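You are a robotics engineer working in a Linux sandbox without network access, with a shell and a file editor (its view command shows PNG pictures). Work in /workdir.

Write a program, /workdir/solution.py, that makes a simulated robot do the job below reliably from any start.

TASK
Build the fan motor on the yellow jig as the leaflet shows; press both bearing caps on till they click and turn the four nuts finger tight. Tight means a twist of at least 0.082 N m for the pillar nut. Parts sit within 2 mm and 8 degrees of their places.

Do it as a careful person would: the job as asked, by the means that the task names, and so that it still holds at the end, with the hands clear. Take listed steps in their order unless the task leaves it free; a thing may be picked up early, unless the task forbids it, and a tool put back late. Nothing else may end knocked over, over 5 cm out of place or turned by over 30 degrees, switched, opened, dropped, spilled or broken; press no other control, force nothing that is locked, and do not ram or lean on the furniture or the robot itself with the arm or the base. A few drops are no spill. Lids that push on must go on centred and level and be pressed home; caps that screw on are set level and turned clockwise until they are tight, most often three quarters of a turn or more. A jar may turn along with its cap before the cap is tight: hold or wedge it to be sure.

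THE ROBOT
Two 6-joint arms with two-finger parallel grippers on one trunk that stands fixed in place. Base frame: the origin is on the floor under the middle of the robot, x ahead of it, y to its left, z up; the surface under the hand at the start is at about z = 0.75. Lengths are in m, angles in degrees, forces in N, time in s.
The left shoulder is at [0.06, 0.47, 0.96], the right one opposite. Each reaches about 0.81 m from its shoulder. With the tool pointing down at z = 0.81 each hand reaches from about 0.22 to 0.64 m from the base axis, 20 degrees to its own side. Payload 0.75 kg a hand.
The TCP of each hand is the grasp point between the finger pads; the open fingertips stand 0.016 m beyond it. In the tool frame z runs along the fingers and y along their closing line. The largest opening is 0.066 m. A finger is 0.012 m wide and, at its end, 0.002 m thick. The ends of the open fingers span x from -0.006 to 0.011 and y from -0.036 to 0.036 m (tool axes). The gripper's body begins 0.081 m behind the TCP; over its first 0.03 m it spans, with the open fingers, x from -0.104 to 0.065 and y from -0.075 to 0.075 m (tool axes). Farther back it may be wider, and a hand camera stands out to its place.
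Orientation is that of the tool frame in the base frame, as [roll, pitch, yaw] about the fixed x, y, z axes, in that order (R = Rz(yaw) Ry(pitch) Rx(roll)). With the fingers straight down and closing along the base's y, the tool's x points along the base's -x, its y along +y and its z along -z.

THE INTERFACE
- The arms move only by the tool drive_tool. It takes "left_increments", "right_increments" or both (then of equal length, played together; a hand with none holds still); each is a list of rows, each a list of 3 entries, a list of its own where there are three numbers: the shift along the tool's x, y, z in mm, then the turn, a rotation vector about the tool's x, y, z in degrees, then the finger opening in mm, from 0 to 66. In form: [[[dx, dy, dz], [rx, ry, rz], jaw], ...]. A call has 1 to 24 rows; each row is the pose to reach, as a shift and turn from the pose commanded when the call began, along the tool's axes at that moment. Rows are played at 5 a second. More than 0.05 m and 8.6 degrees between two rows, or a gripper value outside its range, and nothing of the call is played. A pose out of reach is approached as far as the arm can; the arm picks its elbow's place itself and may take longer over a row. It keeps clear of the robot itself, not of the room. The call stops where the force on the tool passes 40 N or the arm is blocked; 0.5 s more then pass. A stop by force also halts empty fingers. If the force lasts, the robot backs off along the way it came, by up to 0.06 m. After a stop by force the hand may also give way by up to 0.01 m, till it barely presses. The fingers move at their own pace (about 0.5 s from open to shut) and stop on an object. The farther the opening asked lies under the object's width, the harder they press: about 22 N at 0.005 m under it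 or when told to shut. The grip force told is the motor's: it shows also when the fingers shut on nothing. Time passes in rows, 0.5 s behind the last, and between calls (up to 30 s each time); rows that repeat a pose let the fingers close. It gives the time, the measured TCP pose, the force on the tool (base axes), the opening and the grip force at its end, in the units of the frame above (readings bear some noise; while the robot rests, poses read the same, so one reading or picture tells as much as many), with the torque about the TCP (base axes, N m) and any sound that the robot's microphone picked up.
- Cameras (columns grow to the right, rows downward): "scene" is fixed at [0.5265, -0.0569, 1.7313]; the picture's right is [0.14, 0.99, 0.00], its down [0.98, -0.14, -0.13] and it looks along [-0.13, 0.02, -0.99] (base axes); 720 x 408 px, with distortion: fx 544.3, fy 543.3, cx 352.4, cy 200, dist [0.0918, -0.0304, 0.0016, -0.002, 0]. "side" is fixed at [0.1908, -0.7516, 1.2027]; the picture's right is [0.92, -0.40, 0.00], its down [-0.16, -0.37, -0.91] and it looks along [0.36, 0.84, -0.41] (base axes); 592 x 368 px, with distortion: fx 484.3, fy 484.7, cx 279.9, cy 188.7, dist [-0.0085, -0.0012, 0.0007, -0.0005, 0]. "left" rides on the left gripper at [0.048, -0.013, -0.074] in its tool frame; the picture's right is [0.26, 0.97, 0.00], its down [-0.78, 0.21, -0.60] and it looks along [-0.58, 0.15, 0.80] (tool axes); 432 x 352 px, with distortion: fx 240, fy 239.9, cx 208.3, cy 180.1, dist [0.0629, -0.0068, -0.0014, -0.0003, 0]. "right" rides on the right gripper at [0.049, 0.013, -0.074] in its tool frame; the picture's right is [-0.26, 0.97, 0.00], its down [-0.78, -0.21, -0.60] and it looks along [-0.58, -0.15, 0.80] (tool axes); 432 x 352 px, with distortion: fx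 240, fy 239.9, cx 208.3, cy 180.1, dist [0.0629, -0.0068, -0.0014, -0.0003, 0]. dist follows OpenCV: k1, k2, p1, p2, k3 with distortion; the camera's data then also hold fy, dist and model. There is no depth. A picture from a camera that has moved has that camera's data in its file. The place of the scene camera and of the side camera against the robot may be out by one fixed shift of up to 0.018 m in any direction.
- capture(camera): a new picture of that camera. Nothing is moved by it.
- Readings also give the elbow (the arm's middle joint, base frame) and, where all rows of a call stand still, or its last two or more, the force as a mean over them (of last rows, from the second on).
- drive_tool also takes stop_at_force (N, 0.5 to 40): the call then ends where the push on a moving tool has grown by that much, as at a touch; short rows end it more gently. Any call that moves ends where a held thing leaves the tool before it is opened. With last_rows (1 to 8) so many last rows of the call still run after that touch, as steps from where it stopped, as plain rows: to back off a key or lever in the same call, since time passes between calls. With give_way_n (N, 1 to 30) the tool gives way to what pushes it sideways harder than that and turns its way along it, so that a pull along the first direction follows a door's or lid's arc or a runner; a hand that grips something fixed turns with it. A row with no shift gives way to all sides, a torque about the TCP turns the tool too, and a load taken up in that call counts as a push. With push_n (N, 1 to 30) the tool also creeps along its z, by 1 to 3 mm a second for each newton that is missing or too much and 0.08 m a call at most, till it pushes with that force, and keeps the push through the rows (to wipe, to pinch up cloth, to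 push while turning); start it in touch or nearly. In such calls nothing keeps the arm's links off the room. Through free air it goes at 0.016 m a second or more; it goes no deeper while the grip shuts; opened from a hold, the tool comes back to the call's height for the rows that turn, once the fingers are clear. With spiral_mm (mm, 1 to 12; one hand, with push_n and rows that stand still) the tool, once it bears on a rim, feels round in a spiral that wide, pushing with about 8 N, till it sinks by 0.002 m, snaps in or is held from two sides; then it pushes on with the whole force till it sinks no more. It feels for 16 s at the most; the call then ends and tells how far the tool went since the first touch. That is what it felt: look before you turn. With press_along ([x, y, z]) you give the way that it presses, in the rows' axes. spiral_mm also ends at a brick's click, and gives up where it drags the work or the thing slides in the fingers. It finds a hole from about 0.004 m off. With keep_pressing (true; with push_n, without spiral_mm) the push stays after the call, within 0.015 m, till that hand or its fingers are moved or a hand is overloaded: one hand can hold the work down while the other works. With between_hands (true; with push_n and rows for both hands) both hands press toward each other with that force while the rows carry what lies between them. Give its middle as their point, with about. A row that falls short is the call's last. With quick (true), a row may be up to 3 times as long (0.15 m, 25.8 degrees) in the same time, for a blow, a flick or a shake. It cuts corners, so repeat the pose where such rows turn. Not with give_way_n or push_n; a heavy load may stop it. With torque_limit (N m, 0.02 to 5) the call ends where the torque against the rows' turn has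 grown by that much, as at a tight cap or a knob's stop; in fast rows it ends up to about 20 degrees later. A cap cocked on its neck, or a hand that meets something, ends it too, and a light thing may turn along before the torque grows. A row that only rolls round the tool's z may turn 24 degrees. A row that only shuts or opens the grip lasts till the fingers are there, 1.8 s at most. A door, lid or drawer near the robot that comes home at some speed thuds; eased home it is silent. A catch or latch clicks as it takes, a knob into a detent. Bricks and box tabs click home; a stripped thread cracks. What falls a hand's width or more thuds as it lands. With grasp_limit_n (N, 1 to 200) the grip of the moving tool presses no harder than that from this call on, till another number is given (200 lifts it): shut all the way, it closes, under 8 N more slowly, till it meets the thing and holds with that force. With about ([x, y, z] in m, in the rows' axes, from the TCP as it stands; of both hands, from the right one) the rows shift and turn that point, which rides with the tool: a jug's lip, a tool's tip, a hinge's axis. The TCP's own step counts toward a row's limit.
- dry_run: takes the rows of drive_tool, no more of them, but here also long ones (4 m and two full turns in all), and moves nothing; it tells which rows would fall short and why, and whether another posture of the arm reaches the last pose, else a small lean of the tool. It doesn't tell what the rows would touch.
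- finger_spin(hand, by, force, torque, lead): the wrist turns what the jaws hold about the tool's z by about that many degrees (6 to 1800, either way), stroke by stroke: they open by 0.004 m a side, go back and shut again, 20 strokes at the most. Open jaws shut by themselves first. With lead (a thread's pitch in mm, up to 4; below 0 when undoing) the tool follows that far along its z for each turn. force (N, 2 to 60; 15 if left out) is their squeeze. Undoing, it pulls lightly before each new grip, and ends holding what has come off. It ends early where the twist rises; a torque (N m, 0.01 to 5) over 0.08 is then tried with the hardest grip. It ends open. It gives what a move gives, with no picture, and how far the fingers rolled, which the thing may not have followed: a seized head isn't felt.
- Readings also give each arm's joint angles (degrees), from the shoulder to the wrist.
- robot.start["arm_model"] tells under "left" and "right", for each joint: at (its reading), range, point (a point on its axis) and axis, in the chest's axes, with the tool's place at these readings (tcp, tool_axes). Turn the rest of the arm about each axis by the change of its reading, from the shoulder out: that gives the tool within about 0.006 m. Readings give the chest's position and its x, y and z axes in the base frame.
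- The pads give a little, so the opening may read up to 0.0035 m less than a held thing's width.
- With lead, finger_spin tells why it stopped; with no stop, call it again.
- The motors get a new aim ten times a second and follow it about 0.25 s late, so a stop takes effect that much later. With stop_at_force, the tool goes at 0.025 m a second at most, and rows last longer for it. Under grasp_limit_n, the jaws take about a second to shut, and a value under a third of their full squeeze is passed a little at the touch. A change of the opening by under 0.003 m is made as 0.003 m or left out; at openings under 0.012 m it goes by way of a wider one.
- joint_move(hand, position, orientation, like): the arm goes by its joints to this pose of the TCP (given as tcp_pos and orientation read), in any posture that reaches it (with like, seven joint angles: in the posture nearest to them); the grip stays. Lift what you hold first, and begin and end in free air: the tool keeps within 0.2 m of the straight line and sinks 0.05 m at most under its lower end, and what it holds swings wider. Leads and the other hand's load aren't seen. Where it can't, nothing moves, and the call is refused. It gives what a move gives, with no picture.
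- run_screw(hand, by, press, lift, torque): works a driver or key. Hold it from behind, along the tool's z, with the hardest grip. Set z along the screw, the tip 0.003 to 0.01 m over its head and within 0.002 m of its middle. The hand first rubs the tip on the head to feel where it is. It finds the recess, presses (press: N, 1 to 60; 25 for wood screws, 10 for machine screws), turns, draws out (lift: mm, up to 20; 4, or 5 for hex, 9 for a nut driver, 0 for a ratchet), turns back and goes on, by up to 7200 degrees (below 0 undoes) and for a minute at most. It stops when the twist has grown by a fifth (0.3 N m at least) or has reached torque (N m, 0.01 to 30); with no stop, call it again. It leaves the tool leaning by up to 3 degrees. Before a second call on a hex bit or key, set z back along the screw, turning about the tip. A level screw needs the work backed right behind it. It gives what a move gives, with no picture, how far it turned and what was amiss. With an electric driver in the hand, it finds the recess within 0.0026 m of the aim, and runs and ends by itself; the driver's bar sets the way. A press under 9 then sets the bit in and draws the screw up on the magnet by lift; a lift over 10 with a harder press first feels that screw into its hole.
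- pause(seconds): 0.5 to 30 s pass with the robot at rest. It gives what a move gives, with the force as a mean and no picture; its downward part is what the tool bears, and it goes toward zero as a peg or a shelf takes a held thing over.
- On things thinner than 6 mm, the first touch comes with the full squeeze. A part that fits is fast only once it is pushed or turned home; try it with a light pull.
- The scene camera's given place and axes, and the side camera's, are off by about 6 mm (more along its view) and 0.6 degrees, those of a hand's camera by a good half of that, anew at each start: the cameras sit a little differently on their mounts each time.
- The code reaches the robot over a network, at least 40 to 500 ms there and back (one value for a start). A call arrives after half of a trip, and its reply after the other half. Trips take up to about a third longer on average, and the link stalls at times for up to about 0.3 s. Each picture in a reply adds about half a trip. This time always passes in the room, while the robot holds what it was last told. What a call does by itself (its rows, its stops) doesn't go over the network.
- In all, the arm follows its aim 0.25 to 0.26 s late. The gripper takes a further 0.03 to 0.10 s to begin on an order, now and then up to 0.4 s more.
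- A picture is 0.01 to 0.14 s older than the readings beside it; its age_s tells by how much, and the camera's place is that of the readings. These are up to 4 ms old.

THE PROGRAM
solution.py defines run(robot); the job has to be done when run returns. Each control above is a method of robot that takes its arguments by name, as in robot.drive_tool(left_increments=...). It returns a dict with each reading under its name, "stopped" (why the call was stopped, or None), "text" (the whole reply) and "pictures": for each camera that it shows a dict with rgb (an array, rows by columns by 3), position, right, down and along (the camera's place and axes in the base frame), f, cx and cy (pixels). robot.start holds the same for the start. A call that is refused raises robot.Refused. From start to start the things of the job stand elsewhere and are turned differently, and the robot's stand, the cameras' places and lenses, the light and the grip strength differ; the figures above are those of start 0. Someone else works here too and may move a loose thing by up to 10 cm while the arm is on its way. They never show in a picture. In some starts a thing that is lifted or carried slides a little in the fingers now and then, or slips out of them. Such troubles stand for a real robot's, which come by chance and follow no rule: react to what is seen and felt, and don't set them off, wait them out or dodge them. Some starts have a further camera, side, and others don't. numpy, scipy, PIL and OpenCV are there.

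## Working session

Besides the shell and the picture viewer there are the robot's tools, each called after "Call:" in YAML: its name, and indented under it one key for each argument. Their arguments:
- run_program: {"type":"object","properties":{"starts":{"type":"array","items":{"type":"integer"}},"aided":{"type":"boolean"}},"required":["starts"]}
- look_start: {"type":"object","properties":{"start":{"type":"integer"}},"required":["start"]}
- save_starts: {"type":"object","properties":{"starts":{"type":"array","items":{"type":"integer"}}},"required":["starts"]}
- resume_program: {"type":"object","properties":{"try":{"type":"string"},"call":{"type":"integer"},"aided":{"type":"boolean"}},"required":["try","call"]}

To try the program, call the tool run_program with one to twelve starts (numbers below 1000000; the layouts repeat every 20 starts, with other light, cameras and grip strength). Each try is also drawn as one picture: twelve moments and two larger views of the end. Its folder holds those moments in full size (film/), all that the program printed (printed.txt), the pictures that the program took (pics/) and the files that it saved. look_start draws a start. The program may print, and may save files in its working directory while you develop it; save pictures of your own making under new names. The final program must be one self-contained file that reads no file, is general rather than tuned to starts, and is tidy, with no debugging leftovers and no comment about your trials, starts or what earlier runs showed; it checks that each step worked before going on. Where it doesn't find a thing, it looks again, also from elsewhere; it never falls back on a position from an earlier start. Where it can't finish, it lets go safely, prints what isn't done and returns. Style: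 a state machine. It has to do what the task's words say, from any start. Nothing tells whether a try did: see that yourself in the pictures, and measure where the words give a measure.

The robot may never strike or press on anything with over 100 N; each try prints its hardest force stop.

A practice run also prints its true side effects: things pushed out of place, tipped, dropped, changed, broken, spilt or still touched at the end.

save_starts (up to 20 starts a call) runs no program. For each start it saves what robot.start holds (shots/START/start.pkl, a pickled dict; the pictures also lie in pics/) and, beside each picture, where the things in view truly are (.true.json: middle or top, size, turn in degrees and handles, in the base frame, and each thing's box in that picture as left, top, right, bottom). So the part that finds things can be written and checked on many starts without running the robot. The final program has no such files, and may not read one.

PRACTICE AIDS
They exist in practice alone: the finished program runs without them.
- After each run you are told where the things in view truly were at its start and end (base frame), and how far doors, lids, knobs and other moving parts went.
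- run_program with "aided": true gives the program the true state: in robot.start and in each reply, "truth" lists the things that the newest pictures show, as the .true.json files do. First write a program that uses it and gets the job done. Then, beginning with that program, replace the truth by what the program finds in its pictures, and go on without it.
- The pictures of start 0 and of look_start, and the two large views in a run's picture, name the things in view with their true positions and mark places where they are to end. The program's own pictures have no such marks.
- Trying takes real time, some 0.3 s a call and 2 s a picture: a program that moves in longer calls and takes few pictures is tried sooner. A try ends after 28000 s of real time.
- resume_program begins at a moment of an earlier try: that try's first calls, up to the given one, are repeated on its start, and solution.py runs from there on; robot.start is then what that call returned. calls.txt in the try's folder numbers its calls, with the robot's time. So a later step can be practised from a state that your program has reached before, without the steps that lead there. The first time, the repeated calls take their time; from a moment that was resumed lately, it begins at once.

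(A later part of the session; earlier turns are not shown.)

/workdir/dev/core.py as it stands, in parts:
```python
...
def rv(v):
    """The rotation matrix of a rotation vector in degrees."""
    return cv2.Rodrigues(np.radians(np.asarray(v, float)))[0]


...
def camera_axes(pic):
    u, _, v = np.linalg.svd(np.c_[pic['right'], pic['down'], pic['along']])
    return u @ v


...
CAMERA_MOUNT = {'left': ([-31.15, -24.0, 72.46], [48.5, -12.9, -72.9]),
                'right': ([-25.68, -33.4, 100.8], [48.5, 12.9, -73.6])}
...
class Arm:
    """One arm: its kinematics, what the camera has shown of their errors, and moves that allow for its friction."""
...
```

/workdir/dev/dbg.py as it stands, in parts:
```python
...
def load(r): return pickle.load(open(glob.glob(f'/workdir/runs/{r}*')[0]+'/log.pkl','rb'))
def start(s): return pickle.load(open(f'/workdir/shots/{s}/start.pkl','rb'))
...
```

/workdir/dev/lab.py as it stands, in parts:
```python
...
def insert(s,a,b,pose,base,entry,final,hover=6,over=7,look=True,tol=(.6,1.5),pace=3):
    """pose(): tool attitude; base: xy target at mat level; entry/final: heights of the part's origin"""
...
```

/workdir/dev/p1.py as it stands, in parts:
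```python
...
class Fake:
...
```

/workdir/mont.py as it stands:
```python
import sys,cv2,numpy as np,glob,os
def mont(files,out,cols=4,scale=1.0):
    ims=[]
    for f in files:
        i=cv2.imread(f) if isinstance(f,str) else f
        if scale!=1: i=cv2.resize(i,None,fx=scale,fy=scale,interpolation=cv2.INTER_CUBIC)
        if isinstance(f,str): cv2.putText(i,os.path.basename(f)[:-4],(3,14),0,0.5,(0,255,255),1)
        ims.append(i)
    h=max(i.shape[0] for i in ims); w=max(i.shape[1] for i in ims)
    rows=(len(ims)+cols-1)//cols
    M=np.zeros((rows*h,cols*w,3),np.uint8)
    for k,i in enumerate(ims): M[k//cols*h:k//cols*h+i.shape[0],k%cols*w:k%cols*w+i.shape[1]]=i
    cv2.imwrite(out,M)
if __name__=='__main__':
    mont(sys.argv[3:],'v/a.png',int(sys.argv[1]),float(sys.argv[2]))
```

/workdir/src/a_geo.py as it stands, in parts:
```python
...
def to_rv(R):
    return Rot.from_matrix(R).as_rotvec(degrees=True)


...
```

Call:
run_program:
  starts: [8,41,42,43,44,45,46,47]

```text
start 8: the program ran to its end; ended at 253 s after 194 calls; force stops 0; side effects: none; picture: runs/044_start8/film.png
truly, at the start (base frame, m): rear end bell middle [0.475, 0.075, 0.768], turned -90.0 degrees; front end bell middle [0.475, -0.195, 0.769], turned -90.0 degrees; stator middle [0.585, 0.075, 0.778], turned -90.0 degrees; armature middle [0.595, 0.165, 0.825], turned -90.0 degrees; nylon spacer middle [0.595, 0.215, 0.764], turned -90.0 degrees; shaft bush middle [0.455, 0.155, 0.763], turned -90.0 degrees; felt ring middle [0.455, 0.208, 0.762], turned -90.0 degrees; shaft bush middle [0.455, -0.275, 0.763], turned -90.0 degrees; felt ring middle [0.455, -0.328, 0.762], turned -90.0 degrees; fibre washer middle [0.57, -0.175, 0.769], turned -90.0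 degrees; fibre washer middle [0.57, -0.223, 0.769], turned -90.0 degrees; fibre washer middle [0.57, -0.271, 0.769], turned -90.0 degrees; fibre washer middle [0.57, -0.319, 0.769], turned -90.0 degrees; bearing cap middle [0.515, 0.175, 0.764], turned -90.0 degrees; bearing cap middle [0.515, -0.295, 0.764], turned -90.0 degrees; pillar nut middle [0.62, -0.175, 0.769], turned -90.0 degrees
truly, at the end (base frame, m): rear end bell middle [0.519, -0.059, 0.792], turned -90.0 degrees; front end bell middle [0.475, -0.195, 0.769], turned -90.0 degrees; stator middle [0.585, 0.075, 0.778], turned -90.0 degrees; armature middle [0.595, 0.165, 0.825], turned -90.0 degrees; nylon spacer middle [0.595, 0.215, 0.764], turned -90.0 degrees; shaft bush middle [0.519, -0.059, 0.791], turned -70.0 degrees; felt ring middle [0.455, 0.208, 0.762], turned -90.0 degrees; shaft bush middle [0.455, -0.275, 0.763], turned -90.0 degrees; felt ring middle [0.455, -0.328, 0.762], turned -90.0 degrees; fibre washer middle [0.57, -0.175, 0.769], turned -90.0 degrees; fibre washer middle [0.57, -0.223, 0.769], turned -90.0 degrees; fibre washer middle [0.57, -0.271, 0.769], turned -90.0 degrees; fibre washer middle [0.57, -0.319, 0.769], turned -90.0 degrees; bearing cap middle [0.515, 0.175, 0.764], turned -90.0 degrees; bearing cap middle [0.515, -0.295, 0.764], turned -90.0 degrees; pillar nut middle [0.62, -0.175, 0.769], turned -90.0 degrees
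fit, step 2: the bush does not go on
fit, step 2: the bush does not go on
END 194 252.9 done 2

start 41: the program ran to its end; ended at 162 s after 103 calls; force stops 0; side effects: none; picture: runs/044_start41/film.png
truly, at the start (base frame, m): rear end bell middle [0.475, 0.075, 0.768], turned -90.0 degrees; front end bell middle [0.475, -0.195, 0.769], turned -90.0 degrees; stator middle [0.585, 0.075, 0.778], turned -90.0 degrees; armature middle [0.595, 0.165, 0.825], turned -90.0 degrees; nylon spacer middle [0.595, 0.215, 0.764], turned -90.0 degrees; shaft bush middle [0.455, 0.155, 0.763], turned -90.0 degrees; felt ring middle [0.455, 0.208, 0.762], turned -90.0 degrees; shaft bush middle [0.455, -0.275, 0.763], turned -90.0 degrees; felt ring middle [0.455, -0.328, 0.762], turned -90.0 degrees; fibre washer middle [0.57, -0.175, 0.769], turned -90.0 degrees; fibre washer middle [0.57, -0.223, 0.769], turned -90.0 degrees; fibre washer middle [0.57, -0.271, 0.769], turned -90.0 degrees; fibre washer middle [0.57, -0.319, 0.769], turned -90.0 degrees; bearing cap middle [0.515, 0.175, 0.764], turned -90.0 degrees; bearing cap middle [0.515, -0.295, 0.764], turned -90.0 degrees; pillar nut middle [0.62, -0.175, 0.769], turned -90.0 degrees
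truly, at the end (base frame, m): rear end bell middle [0.52, -0.059, 0.792], turned -90.0 degrees; front end bell middle [0.475, -0.195, 0.769], turned -90.0 degrees; stator middle [0.585, 0.075, 0.778], turned -90.0 degrees; armature middle [0.595, 0.165, 0.825], turned -90.0 degrees; nylon spacer middle [0.595, 0.215, 0.764], turned -90.0 degrees; shaft bush middle [0.52, -0.059, 0.791], turned -73.0 degrees; felt ring middle [0.455, 0.208, 0.762], turned -90.0 degrees; shaft bush middle [0.455, -0.275, 0.763], turned -90.0 degrees; felt ring middle [0.455, -0.328, 0.762], turned -90.0 degrees; fibre washer middle [0.57, -0.175, 0.769], turned -90.0 degrees; fibre washer middle [0.57, -0.223, 0.769], turned -90.0 degrees; fibre washer middle [0.57, -0.271, 0.769], turned -90.0 degrees; fibre washer middle [0.57, -0.319, 0.769], turned -90.0 degrees; bearing cap middle [0.515, 0.175, 0.764], turned -90.0 degrees; bearing cap middle [0.515, -0.295, 0.764], turned -90.0 degrees; pillar nut middle [0.62, -0.175, 0.769], turned -90.0 degrees
END 103 161.0 done 2

start 42: the program ran to its end; ended at 230 s after 160 calls; force stops 0; side effects: mo rear is still touched; picture: runs/044_start42/film.png
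truly, at the start (base frame, m): rear end bell middle [0.475, 0.075, 0.768], turned -90.0 degrees; front end bell middle [0.475, -0.195, 0.769], turned -90.0 degrees; stator middle [0.585, 0.075, 0.778], turned -90.0 degrees; armature middle [0.595, 0.165, 0.825], turned -90.0 degrees; nylon spacer middle [0.595, 0.215, 0.764], turned -90.0 degrees; shaft bush middle [0.455, 0.155, 0.763], turned -90.0 degrees; felt ring middle [0.455, 0.208, 0.762], turned -90.0 degrees; shaft bush middle [0.455, -0.275, 0.763], turned -90.0 degrees; felt ring middle [0.455, -0.328, 0.762], turned -90.0 degrees; fibre washer middle [0.57, -0.175, 0.769], turned -90.0 degrees; fibre washer middle [0.57, -0.223, 0.769], turned -90.0 degrees; fibre washer middle [0.57, -0.271, 0.769], turned -90.0 degrees; fibre washer middle [0.57, -0.319, 0.769], turned -90.0 degrees; bearing cap middle [0.515, 0.175, 0.764], turned -90.0 degrees; bearing cap middle [0.515, -0.295, 0.764], turned -90.0 degrees; pillar nut middle [0.62, -0.175, 0.769], turned -90.0 degrees
truly, at the end (base frame, m): rear end bell middle [0.522, -0.058, 0.874], turned -89.0 degrees; front end bell middle [0.475, -0.195, 0.769], turned -90.0 degrees; stator middle [0.585, 0.075, 0.778], turned -90.0 degrees; armature middle [0.595, 0.165, 0.825], turned -90.0 degrees; nylon spacer middle [0.595, 0.215, 0.764], turned -90.0 degrees; shaft bush middle [0.455, 0.155, 0.763], turned -90.0 degrees; felt ring middle [0.455, 0.208, 0.762], turned -90.0 degrees; shaft bush middle [0.455, -0.275, 0.763], turned -90.0 degrees; felt ring middle [0.455, -0.328, 0.762], turned -90.0 degrees; fibre washer middle [0.57, -0.175, 0.769], turned -90.0 degrees; fibre washer middle [0.57, -0.223, 0.769], turned -90.0 degrees; fibre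 washer middle [0.57, -0.271, 0.769], turned -90.0 degrees; fibre washer middle [0.57, -0.319, 0.769], turned -90.0 degrees; bearing cap middle [0.515, 0.175, 0.764], turned -90.0 degrees; bearing cap middle [0.515, -0.295, 0.764], turned -90.0 degrees; pillar nut middle [0.62, -0.175, 0.769], turned -90.0 degrees
the rear bell is not where it was
pick, step 1: no rear bell is in sight
fit, step 1: the rear bell does not go on
fit, step 1: the rear bell does not go on
not done: rear bell, bush, felt, cap, stator, armature, spacer, front bell, bush, felt, cap, washer, washer, washer, washer, nut, nut, nut, nut
END 160 229.9 done 0

start 43: the program ran to its end; ended at 135 s after 93 calls; force stops 0; side effects: none; picture: runs/044_start43/film.png
truly, at the start (base frame, m): rear end bell middle [0.475, 0.075, 0.768], turned -90.0 degrees; front end bell middle [0.475, -0.195, 0.769], turned -90.0 degrees; stator middle [0.585, 0.075, 0.778], turned -90.0 degrees; armature middle [0.595, 0.165, 0.825], turned -90.0 degrees; nylon spacer middle [0.595, 0.215, 0.764], turned -90.0 degrees; shaft bush middle [0.455, 0.155, 0.763], turned -90.0 degrees; felt ring middle [0.455, 0.208, 0.762], turned -90.0 degrees; shaft bush middle [0.455, -0.275, 0.763], turned -90.0 degrees; felt ring middle [0.455, -0.328, 0.762], turned -90.0 degrees; fibre washer middle [0.57, -0.175, 0.769], turned -90.0 degrees; fibre washer middle [0.57, -0.223, 0.769], turned -90.0 degrees; fibre washer middle [0.57, -0.271, 0.769], turned -90.0 degrees; fibre washer middle [0.57, -0.319, 0.769], turned -90.0 degrees; bearing cap middle [0.515, 0.175, 0.764], turned -90.0 degrees; bearing cap middle [0.515, -0.295, 0.764], turned -90.0 degrees; pillar nut middle [0.62, -0.175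, 0.769], turned -90.0 degrees
truly, at the end (base frame, m): rear end bell middle [0.519, -0.06, 0.792], turned -90.0 degrees; front end bell middle [0.475, -0.195, 0.769], turned -90.0 degrees; stator middle [0.585, 0.075, 0.778], turned -90.0 degrees; armature middle [0.595, 0.165, 0.825], turned -90.0 degrees; nylon spacer middle [0.595, 0.215, 0.764], turned -90.0 degrees; shaft bush middle [0.52, -0.06, 0.791], turned -142.0 degrees; felt ring middle [0.455, 0.208, 0.762], turned -90.0 degrees; shaft bush middle [0.455, -0.275, 0.763], turned -90.0 degrees; felt ring middle [0.455, -0.328, 0.762], turned -90.0 degrees; fibre washer middle [0.57, -0.175, 0.769], turned -90.0 degrees; fibre washer middle [0.57, -0.223, 0.769], turned -90.0 degrees; fibre washer middle [0.57, -0.271, 0.769], turned -90.0 degrees; fibre washer middle [0.57, -0.319, 0.769], turned -90.0 degrees; bearing cap middle [0.515, 0.175, 0.764], turned -90.0 degrees; bearing cap middle [0.515, -0.295, 0.764], turned -90.0 degrees; pillar nut middle [0.62, -0.175, 0.769], turned -90.0 degrees
END 93 134.3 done 2

start 44: the program ran to its end; ended at 202 s after 134 calls; force stops 0; side effects: none; picture: runs/044_start44/film.png
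truly, at the start (base frame, m): rear end bell middle [0.475, 0.075, 0.768], turned -90.0 degrees; front end bell middle [0.475, -0.195, 0.769], turned -90.0 degrees; stator middle [0.585, 0.075, 0.778], turned -90.0 degrees; armature middle [0.595, 0.165, 0.825], turned -90.0 degrees; nylon spacer middle [0.595, 0.215, 0.764], turned -90.0 degrees; shaft bush middle [0.455, 0.155, 0.763], turned -90.0 degrees; felt ring middle [0.455, 0.208, 0.762], turned -90.0 degrees; shaft bush middle [0.455, -0.275, 0.763], turned -90.0 degrees; felt ring middle [0.455, -0.328, 0.762], turned -90.0 degrees; fibre washer middle [0.57, -0.175, 0.769], turned -90.0 degrees; fibre washer middle [0.57, -0.223, 0.769], turned -90.0 degrees; fibre washer middle [0.57, -0.271, 0.769], turned -90.0 degrees; fibre washer middle [0.57, -0.319, 0.769], turned -90.0 degrees; bearing cap middle [0.515, 0.175, 0.764], turned -90.0 degrees; bearing cap middle [0.515, -0.295, 0.764], turned -90.0 degrees; pillar nut middle [0.62, -0.175, 0.769], turned -90.0 degrees
truly, at the end (base frame, m): rear end bell middle [0.52, -0.059, 0.792], turned -90.0 degrees; front end bell middle [0.475, -0.195, 0.769], turned -90.0 degrees; stator middle [0.585, 0.075, 0.778], turned -90.0 degrees; armature middle [0.595, 0.165, 0.825], turned -90.0 degrees; nylon spacer middle [0.595, 0.215, 0.764], turned -90.0 degrees; shaft bush middle [0.521, -0.06, 0.791], turned -141.0 degrees; felt ring middle [0.455, 0.208, 0.762], turned -90.0 degrees; shaft bush middle [0.455, -0.275, 0.763], turned -90.0 degrees; felt ring middle [0.455, -0.328, 0.762], turned -90.0 degrees; fibre washer middle [0.57, -0.175, 0.769], turned -90.0 degrees; fibre washer middle [0.57, -0.223, 0.769], turned -90.0 degrees; fibre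 washer middle [0.57, -0.271, 0.769], turned -90.0 degrees; fibre washer middle [0.57, -0.319, 0.769], turned -90.0 degrees; bearing cap middle [0.515, 0.175, 0.764], turned -90.0 degrees; bearing cap middle [0.515, -0.295, 0.764], turned -90.0 degrees; pillar nut middle [0.62, -0.175, 0.769], turned -90.0 degrees
END 134 200.9 done 2

start 45: the program ran to its end; ended at 135 s after 85 calls; force stops 0; side effects: none; picture: runs/044_start45/film.png
truly, at the start (base frame, m): rear end bell middle [0.475, 0.075, 0.768], turned -90.0 degrees; front end bell middle [0.475, -0.195, 0.769], turned -90.0 degrees; stator middle [0.585, 0.075, 0.778], turned -90.0 degrees; armature middle [0.595, 0.165, 0.825], turned -90.0 degrees; nylon spacer middle [0.595, 0.215, 0.764], turned -90.0 degrees; shaft bush middle [0.455, 0.155, 0.763], turned -90.0 degrees; felt ring middle [0.455, 0.208, 0.762], turned -90.0 degrees; shaft bush middle [0.455, -0.275, 0.763], turned -90.0 degrees; felt ring middle [0.455, -0.328, 0.762], turned -90.0 degrees; fibre washer middle [0.57, -0.175, 0.769], turned -90.0 degrees; fibre washer middle [0.57, -0.223, 0.769], turned -90.0 degrees; fibre washer middle [0.57, -0.271, 0.769], turned -90.0 degrees; fibre washer middle [0.57, -0.319, 0.769], turned -90.0 degrees; bearing cap middle [0.515, 0.175, 0.764], turned -90.0 degrees; bearing cap middle [0.515, -0.295, 0.764], turned -90.0 degrees; pillar nut middle [0.62, -0.175, 0.769], turned -90.0 degrees
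truly, at the end (base frame, m): rear end bell middle [0.521, -0.06, 0.792], turned -90.0 degrees; front end bell middle [0.475, -0.195, 0.769], turned -90.0 degrees; stator middle [0.585, 0.075, 0.778], turned -90.0 degrees; armature middle [0.595, 0.165, 0.825], turned -90.0 degrees; nylon spacer middle [0.595, 0.215, 0.764], turned -90.0 degrees; shaft bush middle [0.521, -0.059, 0.791], turned -71.0 degrees; felt ring middle [0.455, 0.208, 0.762], turned -90.0 degrees; shaft bush middle [0.455, -0.275, 0.763], turned -90.0 degrees; felt ring middle [0.455, -0.328, 0.762], turned -90.0 degrees; fibre washer middle [0.57, -0.175, 0.769], turned -90.0 degrees; fibre washer middle [0.57, -0.223, 0.769], turned -90.0 degrees; fibre washer middle [0.57, -0.271, 0.769], turned -90.0 degrees; fibre washer middle [0.57, -0.319, 0.769], turned -90.0 degrees; bearing cap middle [0.515, 0.175, 0.764], turned -90.0 degrees; bearing cap middle [0.515, -0.295, 0.764], turned -90.0 degrees; pillar nut middle [0.62, -0.175, 0.769], turned -90.0 degrees
END 85 134.3 done 2

start 46: the program ran to its end; ended at 167 s after 102 calls; force stops 0; side effects: none; picture: runs/044_start46/film.png
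truly, at the start (base frame, m): rear end bell middle [0.475, 0.075, 0.768], turned -90.0 degrees; front end bell middle [0.475, -0.195, 0.769], turned -90.0 degrees; stator middle [0.585, 0.075, 0.778], turned -90.0 degrees; armature middle [0.595, 0.165, 0.825], turned -90.0 degrees; nylon spacer middle [0.595, 0.215, 0.764], turned -90.0 degrees; shaft bush middle [0.455, 0.155, 0.763], turned -90.0 degrees; felt ring middle [0.455, 0.208, 0.762], turned -90.0 degrees; shaft bush middle [0.455, -0.275, 0.763], turned -90.0 degrees; felt ring middle [0.455, -0.328, 0.762], turned -90.0 degrees; fibre washer middle [0.57, -0.175, 0.769], turned -90.0 degrees; fibre washer middle [0.57, -0.223, 0.769], turned -90.0 degrees; fibre washer middle [0.57, -0.271, 0.769], turned -90.0 degrees; fibre washer middle [0.57, -0.319, 0.769], turned -90.0 degrees; bearing cap middle [0.515, 0.175, 0.764], turned -90.0 degrees; bearing cap middle [0.515, -0.295, 0.764], turned -90.0 degrees; pillar nut middle [0.62, -0.175, 0.769], turned -90.0 degrees
truly, at the end (base frame, m): rear end bell middle [0.519, -0.06, 0.792], turned -90.0 degrees; front end bell middle [0.475, -0.195, 0.769], turned -90.0 degrees; stator middle [0.585, 0.075, 0.778], turned -90.0 degrees; armature middle [0.595, 0.165, 0.825], turned -90.0 degrees; nylon spacer middle [0.595, 0.215, 0.764], turned -90.0 degrees; shaft bush middle [0.519, -0.06, 0.791], turned -71.0 degrees; felt ring middle [0.455, 0.208, 0.762], turned -90.0 degrees; shaft bush middle [0.455, -0.275, 0.763], turned -90.0 degrees; felt ring middle [0.455, -0.328, 0.762], turned -90.0 degrees; fibre washer middle [0.57, -0.175, 0.769], turned -90.0 degrees; fibre washer middle [0.57, -0.223, 0.769], turned -90.0 degrees; fibre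 washer middle [0.57, -0.271, 0.769], turned -90.0 degrees; fibre washer middle [0.57, -0.319, 0.769], turned -90.0 degrees; bearing cap middle [0.515, 0.175, 0.764], turned -90.0 degrees; bearing cap middle [0.515, -0.295, 0.764], turned -90.0 degrees; pillar nut middle [0.62, -0.175, 0.769], turned -90.0 degrees
END 102 166.3 done 2

start 47: the program ran to its end; ended at 196 s after 109 calls; force stops 0; side effects: none; picture: runs/044_start47/film.png
truly, at the start (base frame, m): rear end bell middle [0.475, 0.075, 0.768], turned -90.0 degrees; front end bell middle [0.475, -0.195, 0.769], turned -90.0 degrees; stator middle [0.585, 0.075, 0.778], turned -90.0 degrees; armature middle [0.595, 0.165, 0.825], turned -90.0 degrees; nylon spacer middle [0.595, 0.215, 0.764], turned -90.0 degrees; shaft bush middle [0.455, 0.155, 0.763], turned -90.0 degrees; felt ring middle [0.455, 0.208, 0.762], turned -90.0 degrees; shaft bush middle [0.455, -0.275, 0.763], turned -90.0 degrees; felt ring middle [0.455, -0.328, 0.762], turned -90.0 degrees; fibre washer middle [0.57, -0.175, 0.769], turned -90.0 degrees; fibre washer middle [0.57, -0.223, 0.769], turned -90.0 degrees; fibre washer middle [0.57, -0.271, 0.769], turned -90.0 degrees; fibre washer middle [0.57, -0.319, 0.769], turned -90.0 degrees; bearing cap middle [0.515, 0.175, 0.764], turned -90.0 degrees; bearing cap middle [0.515, -0.295, 0.764], turned -90.0 degrees; pillar nut middle [0.62, -0.175, 0.769], turned -90.0 degrees
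truly, at the end (base frame, m): rear end bell middle [0.52, -0.059, 0.792], turned -90.0 degrees; front end bell middle [0.475, -0.195, 0.769], turned -90.0 degrees; stator middle [0.585, 0.075, 0.778], turned -90.0 degrees; armature middle [0.595, 0.165, 0.825], turned -90.0 degrees; nylon spacer middle [0.595, 0.215, 0.764], turned -90.0 degrees; shaft bush middle [0.52, -0.059, 0.791], turned -70.0 degrees; felt ring middle [0.455, 0.208, 0.762], turned -90.0 degrees; shaft bush middle [0.455, -0.275, 0.763], turned -90.0 degrees; felt ring middle [0.455, -0.328, 0.762], turned -90.0 degrees; fibre washer middle [0.57, -0.175, 0.769], turned -90.0 degrees; fibre washer middle [0.57, -0.223, 0.769], turned -90.0 degrees; fibre washer middle [0.57, -0.271, 0.769], turned -90.0 degrees; fibre washer middle [0.57, -0.319, 0.769], turned -90.0 degrees; bearing cap middle [0.515, 0.175, 0.764], turned -90.0 degrees; bearing cap middle [0.515, -0.295, 0.764], turned -90.0 degrees; pillar nut middle [0.62, -0.175, 0.769], turned -90.0 degrees
END 109 194.9 done 2
```

```bash
cd /workdir; sed -n '1,10p;61,70p' /tmp/top.log; nproc; for s in 8 42; do echo == $s; cut -c1-215 runs/044_start$s/log.txt | sed 's/ sur \[[^]]*\]//g' | head -64; done
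```

```text
20:31:54
%CPU   RSS COMMAND
 0.2 13568 /process_api --firecracker-init --addr 0.0.0.0:2024 --max-ws-buffer-size 32768 --block-lo
 0.2     0 [kdamond.0]
 0.0     0 [kworker/1:1-events]
 0.0     0 [kworker/0:0+virtio_vsock]
 0.0     0 [rcu_preempt]
 0.0     0 [kcompactd0]
Mem:            3984         299        3753          13         111        3684
20:33:55
%CPU   RSS COMMAND
Mem:            3984        1093        2789          13         324        2891
2
== 8
0 t=0 SURVEY 0 rear bell
    11 see l 0.55/1554 3.3 r 0.64/1110 1.2
    map [521.16 -56.44 754.17] 0.9 [542.   -54.   754.17] [114. 304.] missing [] [('cap', 520, -292), ('felt', 460, -326), ('felt', 460, 213), ('rear bell', 481, 79), ('front bell', 478, -192), ('cap', 521, 180), ('
11 t=19 CHOOSE 0 rear bell
    plan 1.00 left [480.81  79.27 754.17] 22 0 0 [368.     0.   746.17]
11 t=19 PICK 0 rear bell
    13 see l 0.79/2193 0.8 | rear bell 0.82 0.39 1256 moved [0.1 0.2 0.3] [ 0. -0. -0.] at [-40.3 135.9   0.3] [ 0. -0. -0.]
    16 settle l 3 [-0.76 -0.51 -0.32]
    19 see l 0.72/2148 0.1 | rear bell 0.73 0.23 1258 moved [-0.8  0.1  0.3] [ 0. -0.  0.] at [-41.9 134.5  30.2] [ 0.  0. -1.]
19 t=38 HAND_OVER 0 rear bell
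    21 see l 0.70/2382 0.3 | rear bell 0.77 0.17 1258 moved [ 0. -0. -0.] [-0.  0. -0.] at [-156.8   58.1    1.9] [1. 0. 0.]
    26 see l 0.70/2185 0.1 | rear bell 0.87 0.44 974 moved [-1.4  0.1 -0.4] [ 0.  0. -0.] at [-156.2   56.    -8.5] [ 0.  0. -0.]
26 t=49 CHOOSE 0 rear bell
    plan 1.00 right [364.91  -0.4  745.7 ] 22 0 1 None
26 t=49 PICK 0 rear bell
    30 see r 0.78/2826 0.8 | rear bell 0.85 0.21 1246 moved [-3.6 -2.3  0.2] [-0. -0.  1.] at [-159.8   53.7   -8.2] [-0. -0.  1.]
    33 settle r 3 [-0.01 -0.08 -0.13]
    36 see r 0.78/2645 0.0 | rear bell 0.84 0.17 1279 moved [-0.6 -0.   0.1] [ 0. -0. -0.] at [-161.    54.6   21.3] [-0.  0.  1.]
36 t=67 FIT 0 rear bell
    41 see l 0.77/983 0.2 r 0.74/2303 0.3 | rear bell 0.77 0.11 1283 moved [ 0.1 -0.  -0.1] [0. 0. 0.] at [ -0.5   1.1 109.2] [0. 0. 1.]
    43 settle r 2 [-0.38  0.3  -0.21]
    45 see l 0.76/983 0.1 r 0.74/2207 0.0 | rear bell 0.78 0.12 1257 moved [ 1.5 -0.   3.4] [0. 0. 0.] at [-0.4  1.1 95.2] [0. 0. 1.]
    47 settle r 2 [-0.45  0.03 -0.51]
    49 see l 0.76/982 0.0 r 0.74/2251 0.1 | rear bell 0.79 0.11 1257 moved [-0.   0.   0.1] [ 0. -0. -0.] at [-1.   1.4 97.7] [-0.  0.  1.]
    57 settle r 8 [-0.02 -0.26  0.55]
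    59 see l 0.76/980 0.0 r 0.73/2242 0.1 | rear bell 0.77 0.11 1257 moved [-0.  0.  0.] [-0. -0.  0.] at [-0.5  0.4 98.1] [-0.  0.  1.]
    60 sink 9.7 [ -0.15  -1.11 -11.64] F [0.8 1.9 0.8]
64 t=105 CHECK 0 rear bell
    66 see l 0.76/979 0.0 r 0.79/2417 0.1 | rear bell 0.82 0.28 815 moved [0.3 0.1 0.5] [ 0.  0. -0.] at [ 0.3  0.1 24.3] [0. 0. 1.]
66 t=105 NEXT 0 rear bell
>>> step 1 is done: rear bell
66 t=105 CHOOSE 1 bush
    plan 0.24 left [460.94 159.44 754.17] 37 -80 -49 None
66 t=105 PICK 1 bush
    68 see l 0.65/1686 0.2 | bush 0.68 0.23 194 moved [-0.6  0.3  0. ] [-0. -0. -0.] at [-60.8 216.2   0. ] [-0. -0. -0.]
    73 settle l 5 [-0.13  0.11  0.49]
    76 see l 0.70/1407 0.1 | bush 0.69 0.14 162 moved [-0.5  0.1 -0.5] [ 0.  1. -0.] at [-62.5 215.6  30.3] [ 1.  0. -0.]
76 t=120 FIT 1 bush
    82 see l 0.37/2091 0.3 r 0.74/1763 0.7 | bush 0.60 0.18 229 moved [0.3 0.  0.1] [ 0.  2. -0.] at [-2.2 -2.4 43.9] [ 2.  1. 31.]
    90 settle l 8 [-0.39  0.09 -0.64]
    92 see l 0.32/1563 0.1 r 0.65/1688 0.1 | bush 0.53 0.18 143 moved [0.1 0.  0. ] [ 0.  0. -0.] at [-0.5  0.5 31.4] [ 0.  0. 31.]
    96 settle l 4 [ 0.26 -0.11  0.19]
    98 see l 0.35/1595 0.1 r 0.65/1697 0.1 | bush 0.51 0.18 155 moved [-0.   0.   0.1] [ 0. -0. -0.] at [-0.2  0.2 32.2] [-0.  0. 31.]
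    99 sink 6.4 [ 1.36 -1.46 -1.53] F [-1.7  1.7  5. ]
    100 wiggled 30.2
    103 settle l 2 [ 0.08 -0.32  0.12]
    105 see l 0.34/1561 0.1 r 0.67/1680 0.1 | bush 0.51 0.14 143 moved [-0.9 -0.1 -0.1] [-0. -2.  0.] at [-0.  -0.5 32.1] [-1. -1. 31.]
    106 sink 6.7 [ 1.78 -0.91 -1.42] F [ 1.7 -0.9  4. ]
    107 wiggled 30.8
    110 settle l 2 [-0.06  0.    0.  ]
    112 see l 0.34/1526 0.1 r 0.70/1669 0.1 | bush 0.58 0.12 132 moved [ 0.  -0.  -0.1] [-0. -0.  0.] at [-0.9  0.5 31. ] [-0.  0. 31.]
    114 settle l 2 [ 0.23  0.05 -0.24]
    116 see l 0.37/1513 0.2 r 0.63/1680 0.0 | bush 0.59 0.11 129 moved [-0.1 -0.   0.2] [-0.  0.  0.] at [-0.9  0.2 30.7] [ 0.  0. 31.]
    118 settle l 2 [-0.25  0.32 -0.76]
    120 see l 0.38/1494 0.1 r 0.66/1684 0.0 | bush 0.60 0.09 129 moved [-0.1  0.   0.2] [ 0. -0. -0.] at [-1.2  0.2 30.6] [-0.  0. 31.]
    121 sink 5.1 [ 1.85 -1.21 -0.41] F [-1.7  1.8  5. ]
    122 wiggled 30.4
>>> fit, step 2: the bush does not go on
123 t=180 RECOVER 1 bush
123 t=180 FIT 1 bush
    126 see l 0.34/1912 0.0 r 0.63/1786 0.1 | bush 0.44 0.20 158 moved [ 0.3  0.1 -0.4] [ 0. -1. -0.] at [ 0.   1.4 44.8] [-1.  0. 31.]
    128 settle l 2 [ 0.27 -0.14  0.12]
    130 see l 0.37/1551 0.1 r 0.64/1678 0.0 | bush 0.56 0.14 144 moved [-0.1 -0.1 -0.1] [-0.  0.  0.] at [-0.7  0.2 31.7] [ 1.  0. 31.]
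    132 settle l 2 [ 0.44 -0.06 -0.45]
== 42
0 t=0 SURVEY 0 rear bell
    11 see l 0.75/1173 1.3 r 0.74/870 1.0
    map [517.99 -54.76 754.27] 1.7 [534.59 -51.42 754.27] [112.12 303.99] missing ['armature'] [('felt', 460, -324), ('felt', 446, 213), ('rear bell', 469, 79), ('cap', 519, -289), ('cap', 507, 181), ('stator', 579,
11 t=21 CHOOSE 0 rear bell
    plan 1.00 left [469.44  79.4  754.27] 22 1 0 [364.     0.   746.27]
11 t=21 PICK 0 rear bell
    13 see l 0.27/1842 0.8 | rear bell 0.07 0.18 1196 moved [ 3.9 -2.4  0.1] [ 0.  0. -4.] at [-44.6 131.7   0.1] [-0.  0. -3.]
>>> the rear bell is not where it was
>>> pick, step 1: no rear bell is in sight
13 t=32 RECOVER 0 rear bell
16 t=38 FIND 0 rear bell
    20 see l 0.79/1296 0.3 r 0.74/2007 1.0
    map [517.99 -54.76 754.27] 1.7 [534.59 -51.42 754.27] [112.12 303.99] missing [] [('felt', 460, -324), ('felt', 446, 213), ('cap', 519, -289), ('cap', 507, 181), ('stator', 579, 83), ('front bell', 477, -191), (
20 t=45 CHOOSE 0 rear bell
    plan 0.99 left [491.51 127.94 754.27] 22 5 0 [364.     0.   746.27]
20 t=45 PICK 0 rear bell
    22 see l 0.80/2458 0.2 | rear bell 0.83 0.49 1232 moved [-0.2 -0.3  0.5] [0. 0. 0.] at [-26.7 182.4   0.5] [0. 0. 5.]
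    25 settle l 3 [-0.02 -0.13  0.11]
    28 see l 0.77/2139 0.1 | rear bell 0.77 0.41 1206 moved [-0.9  0.1  0. ] [ 0. -0.  0.] at [-27.6 182.4  29.5] [0. 0. 5.]
28 t=58 HAND_OVER 0 rear bell
    30 see l 0.73/2151 0.1 | rear bell 0.84 0.35 1203 moved [ 0.1 -0.  -0.2] [-0.  0. -0.] at [-154.4   56.5    2.1] [0. 0. 0.]
    35 see l 0.78/2144 0.1 | rear bell 0.87 0.58 963 moved [ 0.3  0.2 -0.3] [0. 0. 0.] at [-153.3   54.7   -7.7] [ 0.  0. -0.]
35 t=70 CHOOSE 0 rear bell
    plan 1.00 right [364.69  -0.05 746.58] 22 0 2 None
35 t=70 PICK 0 rear bell
    38 see r 0.76/2480 0.3 | rear bell 0.82 0.28 1174 moved [0.8 0.1 0.1] [ 0. -0.  0.] at [-152.5   54.8   -7.6] [ 0.  0. -0.]
    41 settle r 3 [-0.87  0.03 -0.88]
    44 see r 0.72/2419 0.1 | rear bell 0.74 0.29 1212 moved [ 1.6 -0.  -1.8] [-0.  0.  0.] at [-153.4   54.1   21.2] [-0.  0. -0.]
44 t=88 FIT 0 rear bell
    49 see l 0.69/2193 1.3 r 0.76/2522 0.1 | rear bell 0.81 0.16 1486 moved [ 1.2 -0.2  3.4] [1. 0. 0.] at [  2.8  -1.6 106.3] [-1.  0.  1.]
    51 settle r 2 [-0.39  0.18 -0.15]
    53 see l 0.69/2119 0.1 r 0.75/2554 0.1 | rear bell 0.79 0.21 1408 moved [ 0.   0.1 -0. ] [-0.  0. -0.] at [ 1.8  0.1 97.4] [ 0. -0.  2.]
    59 settle r 6 [-0.06  0.04  0.25]
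    61 see l 0.68/2120 0.1 r 0.74/2541 0.0 | rear bell 0.80 0.21 1404 moved [-0. -0.  0.] [ 0. -0. -0.] at [ 1.9 -0.3 97.8] [ 0. -0.  2.]
    65 settle r 4 [-0.   -0.43 -0.2 ]
    67 see l 0.70/2126 0.0 r 0.74/2531 0.0 | rear bell 0.79 0.21 1404 moved [ 0.  0. -0.] [-0.  0.  0.] at [ 2.  -0.7 97.5] [ 0. -0.  2.]
    68 sink 9.2 [-0.32  2.8  -0.32] F [-1.2 -1.1  7.6]
    69 wiggled 96.6
    74 settle r 4 [-0.34  0.36 -0.16]
    76 see l 0.68/2135 0.0 r 0.76/2531 0.0 | rear bell 0.79 0.21 1404 moved [ 0.3 -0.  -0.2] [-0.  1. -0.] at [ 1.1 -0.3 97.3] [0. 1. 2.]
    78 settle r 2 [-0.18  0.37 -0.  ]
    80 see l 0.70/2137 0.0 r 0.76/2521 0.1 | rear bell 0.78 0.18 1404 moved [ 0.1  0.  -0.2] [-0.  0. -0.] at [ 1.5 -0.1 97.2] [-0. -0.  2.]
    82 settle r 2 [-0.4   0.01  0.67]
    84 see l 0.70/2131 0.0 r 0.75/2507 0.0 | rear bell 0.77 0.21 1401 moved [-0.1 -0.   0.2] [ 0. -0.  0.] at [ 1.8 -0.5 96.7] [-0. -0.  2.]
    85 sink 8.4 [-2.85  2.31 -0.49] F [-3.3 -1.5  9.4]
    86 wiggled 96.5
    89 settle r 2 [0.18 0.41 0.11]
    91 see l 0.70/2219 0.0 r 0.75/2513 0.0 | rear bell 0.79 0.19 1480 moved [ 0.2 -0.  -0.1] [-0.  1. -0.] at [ 1.9 -0.2 97.6] [-0.  1.  2.]
    93 settle r 2 [ 0.26 -0.2   0.45]
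    95 see l 0.70/2218 0.0 r 0.70/2497 0.1 | rear bell 0.76 0.18 1480 moved [ 0.  -0.  -0.1] [ 0. -0. -0.] at [ 2.2 -0.6 98. ] [-0. -0.  2.]
    101 settle r 6 [0.33 0.08 0.07]
    103 see l 0.70/2135 0.0 r 0.75/2495 0.0 | rear bell 0.80 0.19 1395 moved [ 0.   0.  -0.1] [-0.  0.  0.] at [ 1.1 -1.5 95.5] [-0.  0.  2.]
    104 sink 7.1 [-0.26  2.59  1.43] F [0.3 0.4 6. ]
    105 wiggled 96.4
>>> fit, step 1: the rear bell does not go on
106 t=164 RECOVER 0 rear bell
106 t=164 FIT 0 rear bell
    109 see l 0.69/2211 0.0 r 0.76/2435 0.1 | rear bell 0.79 0.15 1462 moved [ 0.2 -0.1  0.1] [ 0.  1. -0.] at [  1.2  -0.1 110.2] [-0.  1.  2.]
    111 settle r 2 [ 0.32 -0.27 -0.28]
    113 see l 0.70/2217 0.0 r 0.71/2475 0.0 | rear bell 0.79 0.14 1474 moved [ 0.   0.  -0.1] [ 0. -0. -0.] at [ 2.2 -0.8 97.6] [0. 0. 2.]
    115 settle r 2 [ 0.1  -0.28  0.31]
    117 see l 0.70/2210 0.0 r 0.69/2455 0.0 | rear bell 0.77 0.18 1460 moved [ 0.1 -0.  -0.1] [0. 0. 0.] at [ 2.2 -0.3 98.2] [-0. -0.  2.]
    119 settle r 2 [ 0.43  0.08 -0.14]
    121 see l 0.69/2213 0.0 r 0.71/2457 0.0 | rear bell 0.78 0.17 1467 moved [-0.   0.   0.1] [-0. -0. -0.] at [ 2.5 -0.4 97.5] [ 0. -0.  2.]
```

```bash
cd /workdir; grep -E "^    (49|53|61|67) see" runs/044_start42/log.txt | cut -c1-200; python3 mont.py 1 0.72 runs/044_start42/see/0061.jpg runs/044_start8/see/0098.jpg
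```

```text
    49 see l 0.69/2193 sur [-4.2 -4.8  2.1] 1.3 r 0.76/2522 sur [ 0.  -0.9 -0.3] 0.1 | rear bell 0.81 0.16 1486 moved [ 1.2 -0.2  3.4] [1. 0. 0.] at [  2.8  -1.6 106.3] [-1.  0.  1.]
    53 see l 0.69/2119 sur [ 0.  -0.2 -0.1] 0.1 r 0.75/2554 sur [0.1 0.  0.4] 0.1 | rear bell 0.79 0.21 1408 moved [ 0.   0.1 -0. ] [-0.  0. -0.] at [ 1.8  0.1 97.4] [ 0. -0.  2.]
    61 see l 0.68/2120 sur [-0.1 -0.  -0.3] 0.1 r 0.74/2541 sur [ 0.  -0.   0.1] 0.0 | rear bell 0.80 0.21 1404 moved [-0. -0.  0.] [ 0. -0. -0.] at [ 1.9 -0.3 97.8] [ 0. -0.  2.]
    67 see l 0.70/2126 sur [-0.2 -0.1 -0.1] 0.0 r 0.74/2531 sur [0.1 0.1 0.1] 0.0 | rear bell 0.79 0.21 1404 moved [ 0.  0. -0.] [-0.  0.  0.] at [ 2.  -0.7 97.5] [ 0. -0.  2.]
```

View /workdir/v/a.png

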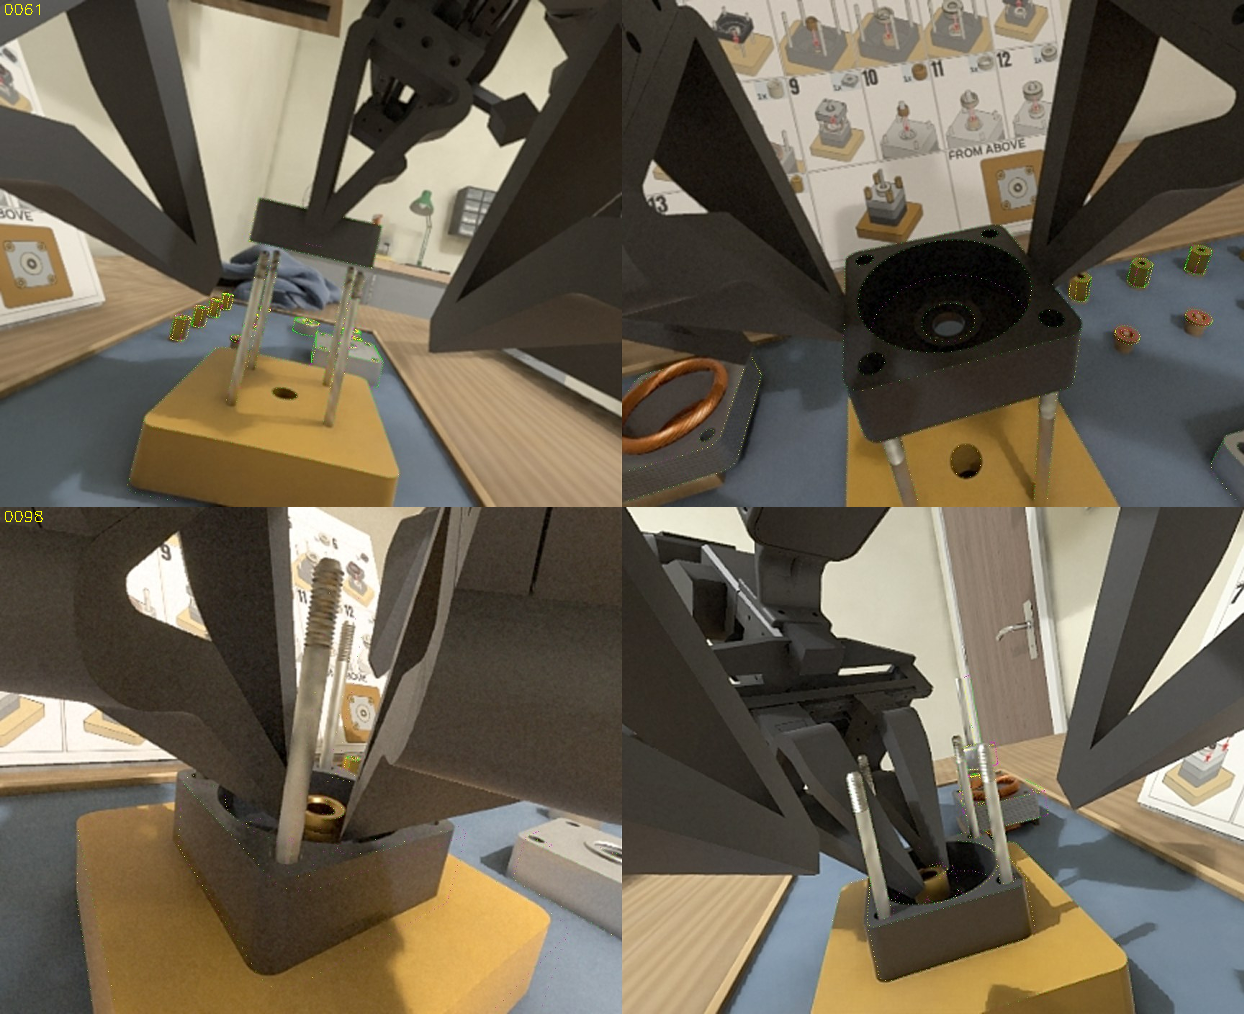

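```bash
cd /workdir; cat > dev/p4.py <<'EOF'
from p1 import *
for s in range(20):
    st=pickle.load(open('/workdir/shots/%d/start.pkl'%s,'rb')); o=''
    for n in('left','right'):
        pic=st['pictures'][n]; R=Rot.from_euler('xyz',st[n+'_orientation'],degrees=True).as_matrix(); p=np.array(st[n+'_tcp_pos'])*1000
        m=R.T@(np.array(pic['position'])*1000-p); A=R.T@camera_axes(pic)
        Fake.start=st; a=Arm(Fake,n)
        o+=' | %s %s true-given %s %s'%((m-CAMERA_MOUNT[n][1]).round(1),to_rv(A@rv(CAMERA_MOUNT[n][0]).T).round(1),(a.mount.p-m).round(1),to_rv(a.mount.R@A.T).round(1))
    print(s,o)
print(pic['position'],pic['right'],st['right_tcp_pos'])
EOF
cd dev; python3 p4.py
```

```text
0  | [0.5 0.1 0.1] [0.1 0.1 0. ] true-given [ 3.7  1.4 -4.6] [-0.1 -0.  -0.4] | [-0.4  0.4 -0.2] [ 0. -0.  0.] true-given [ 4.8 -1.3 -1.7] [-0.2 -0.1 -0. ]
1  | [-0.4  0.2  0. ] [-0. -0.  0.] true-given [ 7.  -2.4 -5.1] [ 0.4 -0.1 -0. ] | [-0.2 -0.5  0.1] [ 0. -0.  0.] true-given [7.5 3.4 3.6] [-0.1  0.1 -0.4]
2  | [-0.   0.5 -0.1] [-0.1 -0.1 -0.1] true-given [-0.7 -3.4  6.1] [ 0.2 -0.  -0.3] | [-0.7 -0.5 -0.1] [ 0.  -0.1 -0.1] true-given [4.1 0.5 1.1] [-0.   0.3  0.1]
3  | [-0.4 -0.2  0.1] [0.  0.1 0.1] true-given [ 3.1  1.7 -2. ] [-0.1  0.4 -0. ] | [ 0.1 -0.6 -0.2] [0.  0.1 0.1] true-given [-0.2 -1.3 -2.1] [-0.2  0.1  0.1]
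4  | [-0.  -0.6  0.2] [ 0. -0.  0.] true-given [2.1 4.2 0.2] [-0.  0. -0.] | [ 0.9 -0.   0.2] [ 0.  -0.1 -0. ] true-given [-0.7 -2.2  2.3] [ 0.   0.1 -0.4]
5  | [-0.3  0.4 -0.3] [0. 0. 0.] true-given [-0.8  0.7 -1.9] [-0.   0.  -0.2] | [-0.4 -0.4 -0. ] [-0.   0.   0.1] true-given [-2.2 -3.8  0.8] [-0.  0. -0.]
6  | [-0.  -0.3  0.1] [ 0. -0.  0.] true-given [3.9 3.  1.5] [ 0.1  0.1 -0.4] | [ 1.  -0.3 -0.2] [-0.   0.1  0.1] true-given [ 2.3 -0.  -4.1] [ 0.  -0.2  0.1]
7  | [0.3 0.2 0.1] [ 0.   0.1 -0. ] true-given [ 7.   1.5 -3.4] [-0.2 -0.2 -0.1] | [-0.4  0.5  0.1] [0.  0.1 0.1] true-given [ 4.7 -2.  -2.8] [-0.2  0.3  0. ]
8  | [ 0.8  0.  -0.1] [ 0.1  0.  -0.1] true-given [-1.6  1.   0.6] [-0.3  0.1 -0.2] | [0.  0.5 0.1] [ 0.  0. -0.] true-given [-3.8 -1.9  5.9] [-0.1 -0.2 -0.2]
9  | [-0.4 -0.1  0.4] [-0.  -0.1 -0.1] true-given [ 5.5  0.1 -2.7] [-0.   0.1  0.1] | [ 0.6 -0.3 -0.1] [-0.  -0.1 -0. ] true-given [-1.5 -4.   6. ] [-0.1  0.1  0. ]
10  | [ 0.6 -0.3 -0.1] [-0. -0.  0.] true-given [ 2.4 -0.5 -4.6] [-0.1 -0.   0.1] | [0.6 0.4 0.1] [0. 0. 0.] true-given [ 0.9 -1.4  2.3] [ 0.1  0.2 -0.2]
11  | [-0.5  0.2 -0.1] [ 0.  -0.1  0. ] true-given [ 6.9 -0.7 -1.7] [-0.2 -0.  -0.1] | [ 0.2 -0.6  0.1] [-0.   0.   0.1] true-given [2.4 1.2 2.9] [-0.   0.2 -0.3]
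12  | [-0.2 -0.5  0. ] [-0.1 -0.1 -0.1] true-given [-1.   0.5 -0.2] [-0.   0.2  0. ] | [ 0.8 -0.4 -0.3] [-0.  -0.1 -0.1] true-given [ 1.1  1.2 -1.8] [ 0.1  0.1 -0.2]
13  | [0.3 0.4 0.1] [-0.  -0.  -0.1] true-given [1.4 0.1 1.7] [ 0.   0.  -0.2] | [-0.8  0.2 -0.1] [-0.1 -0.   0. ] true-given [2.2 0.9 4.2] [ 0.5  0.1 -0.1]
14  | [-0.2  0.5 -0.2] [ 0. -0.  0.] true-given [0.2 1.3 5.8] [ 0.1  0.1 -0.2] | [-0.2 -0.5 -0. ] [-0.  -0.1  0. ] true-given [ 7.6  3.8 -0.6] [-0.1 -0.1 -0.3]
15  | [ 0.5 -0.3  0.5] [-0.1  0.   0. ] true-given [ 5.3 -0.2 -3.1] [ 0.1  0.  -0.2] | [-0.1  0.9  0.1] [-0.1 -0.   0. ] true-given [-0.5 -3.4  0.2] [-0.1  0.4 -0.2]
16  | [-0.   0.4 -0.1] [-0.  0. -0.] true-given [ 1.7 -3.1  7.7] [-0.1  0.2  0.2] | [-0.3 -0.6 -0. ] [ 0.   0.1 -0. ] true-given [-0.5 -2.8  1.5] [-0.2  0.1  0.2]
17  | [ 0.1 -0.1 -0.1] [-0.  0. -0.] true-given [5.3 0.2 4.6] [0.  0.1 0.1] | [ 0.6  0.8 -0. ] [ 0. -0. -0.] true-given [-2.   3.5  0.4] [-0.4 -0.5  0.2]
18  | [-0.5  0.1  0. ] [0.  0.1 0. ] true-given [ 3.4 -1.6  1.5] [-0.1 -0.1  0.2] | [ 0.1 -0.8  0.2] [-0.   0.1  0. ] true-given [-1.3  2.6 -1. ] [-0.2  0.  -0.2]
19  | [0.4 0.7 0.1] [-0.  0.  0.] true-given [ 5.7 -0.3 -8.5] [-0.1  0.1  0.1] | [-0.7  0.   0.1] [-0.1  0.   0.1] true-given [ 2.8  2.7 -2.4] [0.3 0.  0.2]
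[ 0.41 -0.34  1.09] [ 0.25  0.97 -0.01] [0.4586, -0.3561, 1.0165]
```

```bash
cd /workdir; cat > dev/p5.py <<'EOF'
import sys,pickle,re,json,glob; sys.path.insert(0,'/workdir/dev')
from wrap import *
st=pickle.load(open('/workdir/shots/3/start.pkl','rb')); print(list(st['pictures']['left']['position']),list(st['pictures']['left']['right']))
for run in sys.argv[1:]:
    d='/workdir/runs/'+run; print(run,sorted(glob.glob(d+'/pics/*'))[:12:3])
    tr={int(l.split()[0]):l for l in open(d+'/trace.txt')}
    j=pickle.load(open(sorted(glob.glob(d+'/st/*.pkl'),key=lambda f:int(f.split('/')[-1][:-4]))[-1],'rb'))
    print(j.bench.jig.R.round(4).tolist())
    for a in j.arms: print(a.name,a.errors.round(1),a.mount.p)
EOF
cd dev; python3 p5.py 044_start42 044_start8; ls ../runs/044_start42/pics | head -20; cat ../runs/044_start42/pics/$(ls ../runs/044_start42/pics | grep json | tail -1) | head -c 700
```

```text
[np.float64(0.2886), np.float64(0.0934), np.float64(1.0493)] [np.float64(-0.2507), np.float64(0.968), np.float64(0.0135)]
044_start42 ['/workdir/runs/044_start42/pics/000_left.json', '/workdir/runs/044_start42/pics/000_right.png', '/workdir/runs/044_start42/pics/000_side.json', '/workdir/runs/044_start42/pics/003_scene.png']
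[[0.9996, -0.0297, -0.0], [0.0297, 0.9996, -0.0], [0.0, 0.0, 1.0]]
left [ -0.4   0.7  -0.8  -0.8  -2.1  -3.8  -0.3  -0.6   3.7  -0.3  -0.    0.2 -23.   -4.4   4.1   0.1  -0.    0.7  -0.3  -0.3  -0.2  -0.1   0.    0.2] [ 51.8  -13.48 -78.42]
right [ 0.7  0.2 -0.4 -1.6  2.3  2.1  2.5 -0.8 -0.5 -0.5  0.1  0.3 17.  -3.  -0.2 -0.3 -0.1  1.1 -0.1 -0.1  0.1  0.  -0.  -0.1] [ 54.35  12.67 -81.67]
044_start8 ['/workdir/runs/044_start8/pics/000_left.json', '/workdir/runs/044_start8/pics/000_right.png', '/workdir/runs/044_start8/pics/000_side.json', '/workdir/runs/044_start8/pics/003_scene.png']
[[0.9999, -0.015, -0.0], [0.015, 0.9999, 0.0], [0.0, -0.0, 1.0]]
left [-0.1 -0.   0.   2.9  3.1 -1.1 -2.6 -1.8  1.3 -0.2 -0.2 -0.  17.8 12.4 -1.7  0.2 -0.1  0.3 -1.2 -0.5 -0.4 -0.3  0.3  0.2] [ 47.71 -11.86 -72.38]
right [-0.2  0.4 -1.   4.5 -0.3  2.8 -1.2  0.4  2.5  0.  -0.1  0.2  1.8 -8.7 -1.1  0.3  0.1 -0.4 -0.1  0.2 -0.4  0.2  0.  -0.1] [ 44.73  11.49 -67.62]
000_left.json
000_left.png
000_right.json
000_right.png
000_scene.json
000_scene.png
000_side.json
000_side.png
003_scene.json
003_scene.png
007_left.json
007_left.png
008_right.json
008_right.png
012_left.json
012_left.png
013_right.json
013_right.png
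016_left.json
016_left.png
{"position": [0.4403, -0.0487, 0.9247], "right": [0.1816, 0.9716, 0.1519], "down": [0.4092, -0.2151, 0.8868], "along": [0.8942, -0.0988, -0.4366], "f": 240.0, "cx": 208.3, "cy": 180.1, "fy": 239.9, "dist": [0.0629, -0.0068, -0.0014, -0.0003, 0], "model": "radial", "age_s": 0.077}
```

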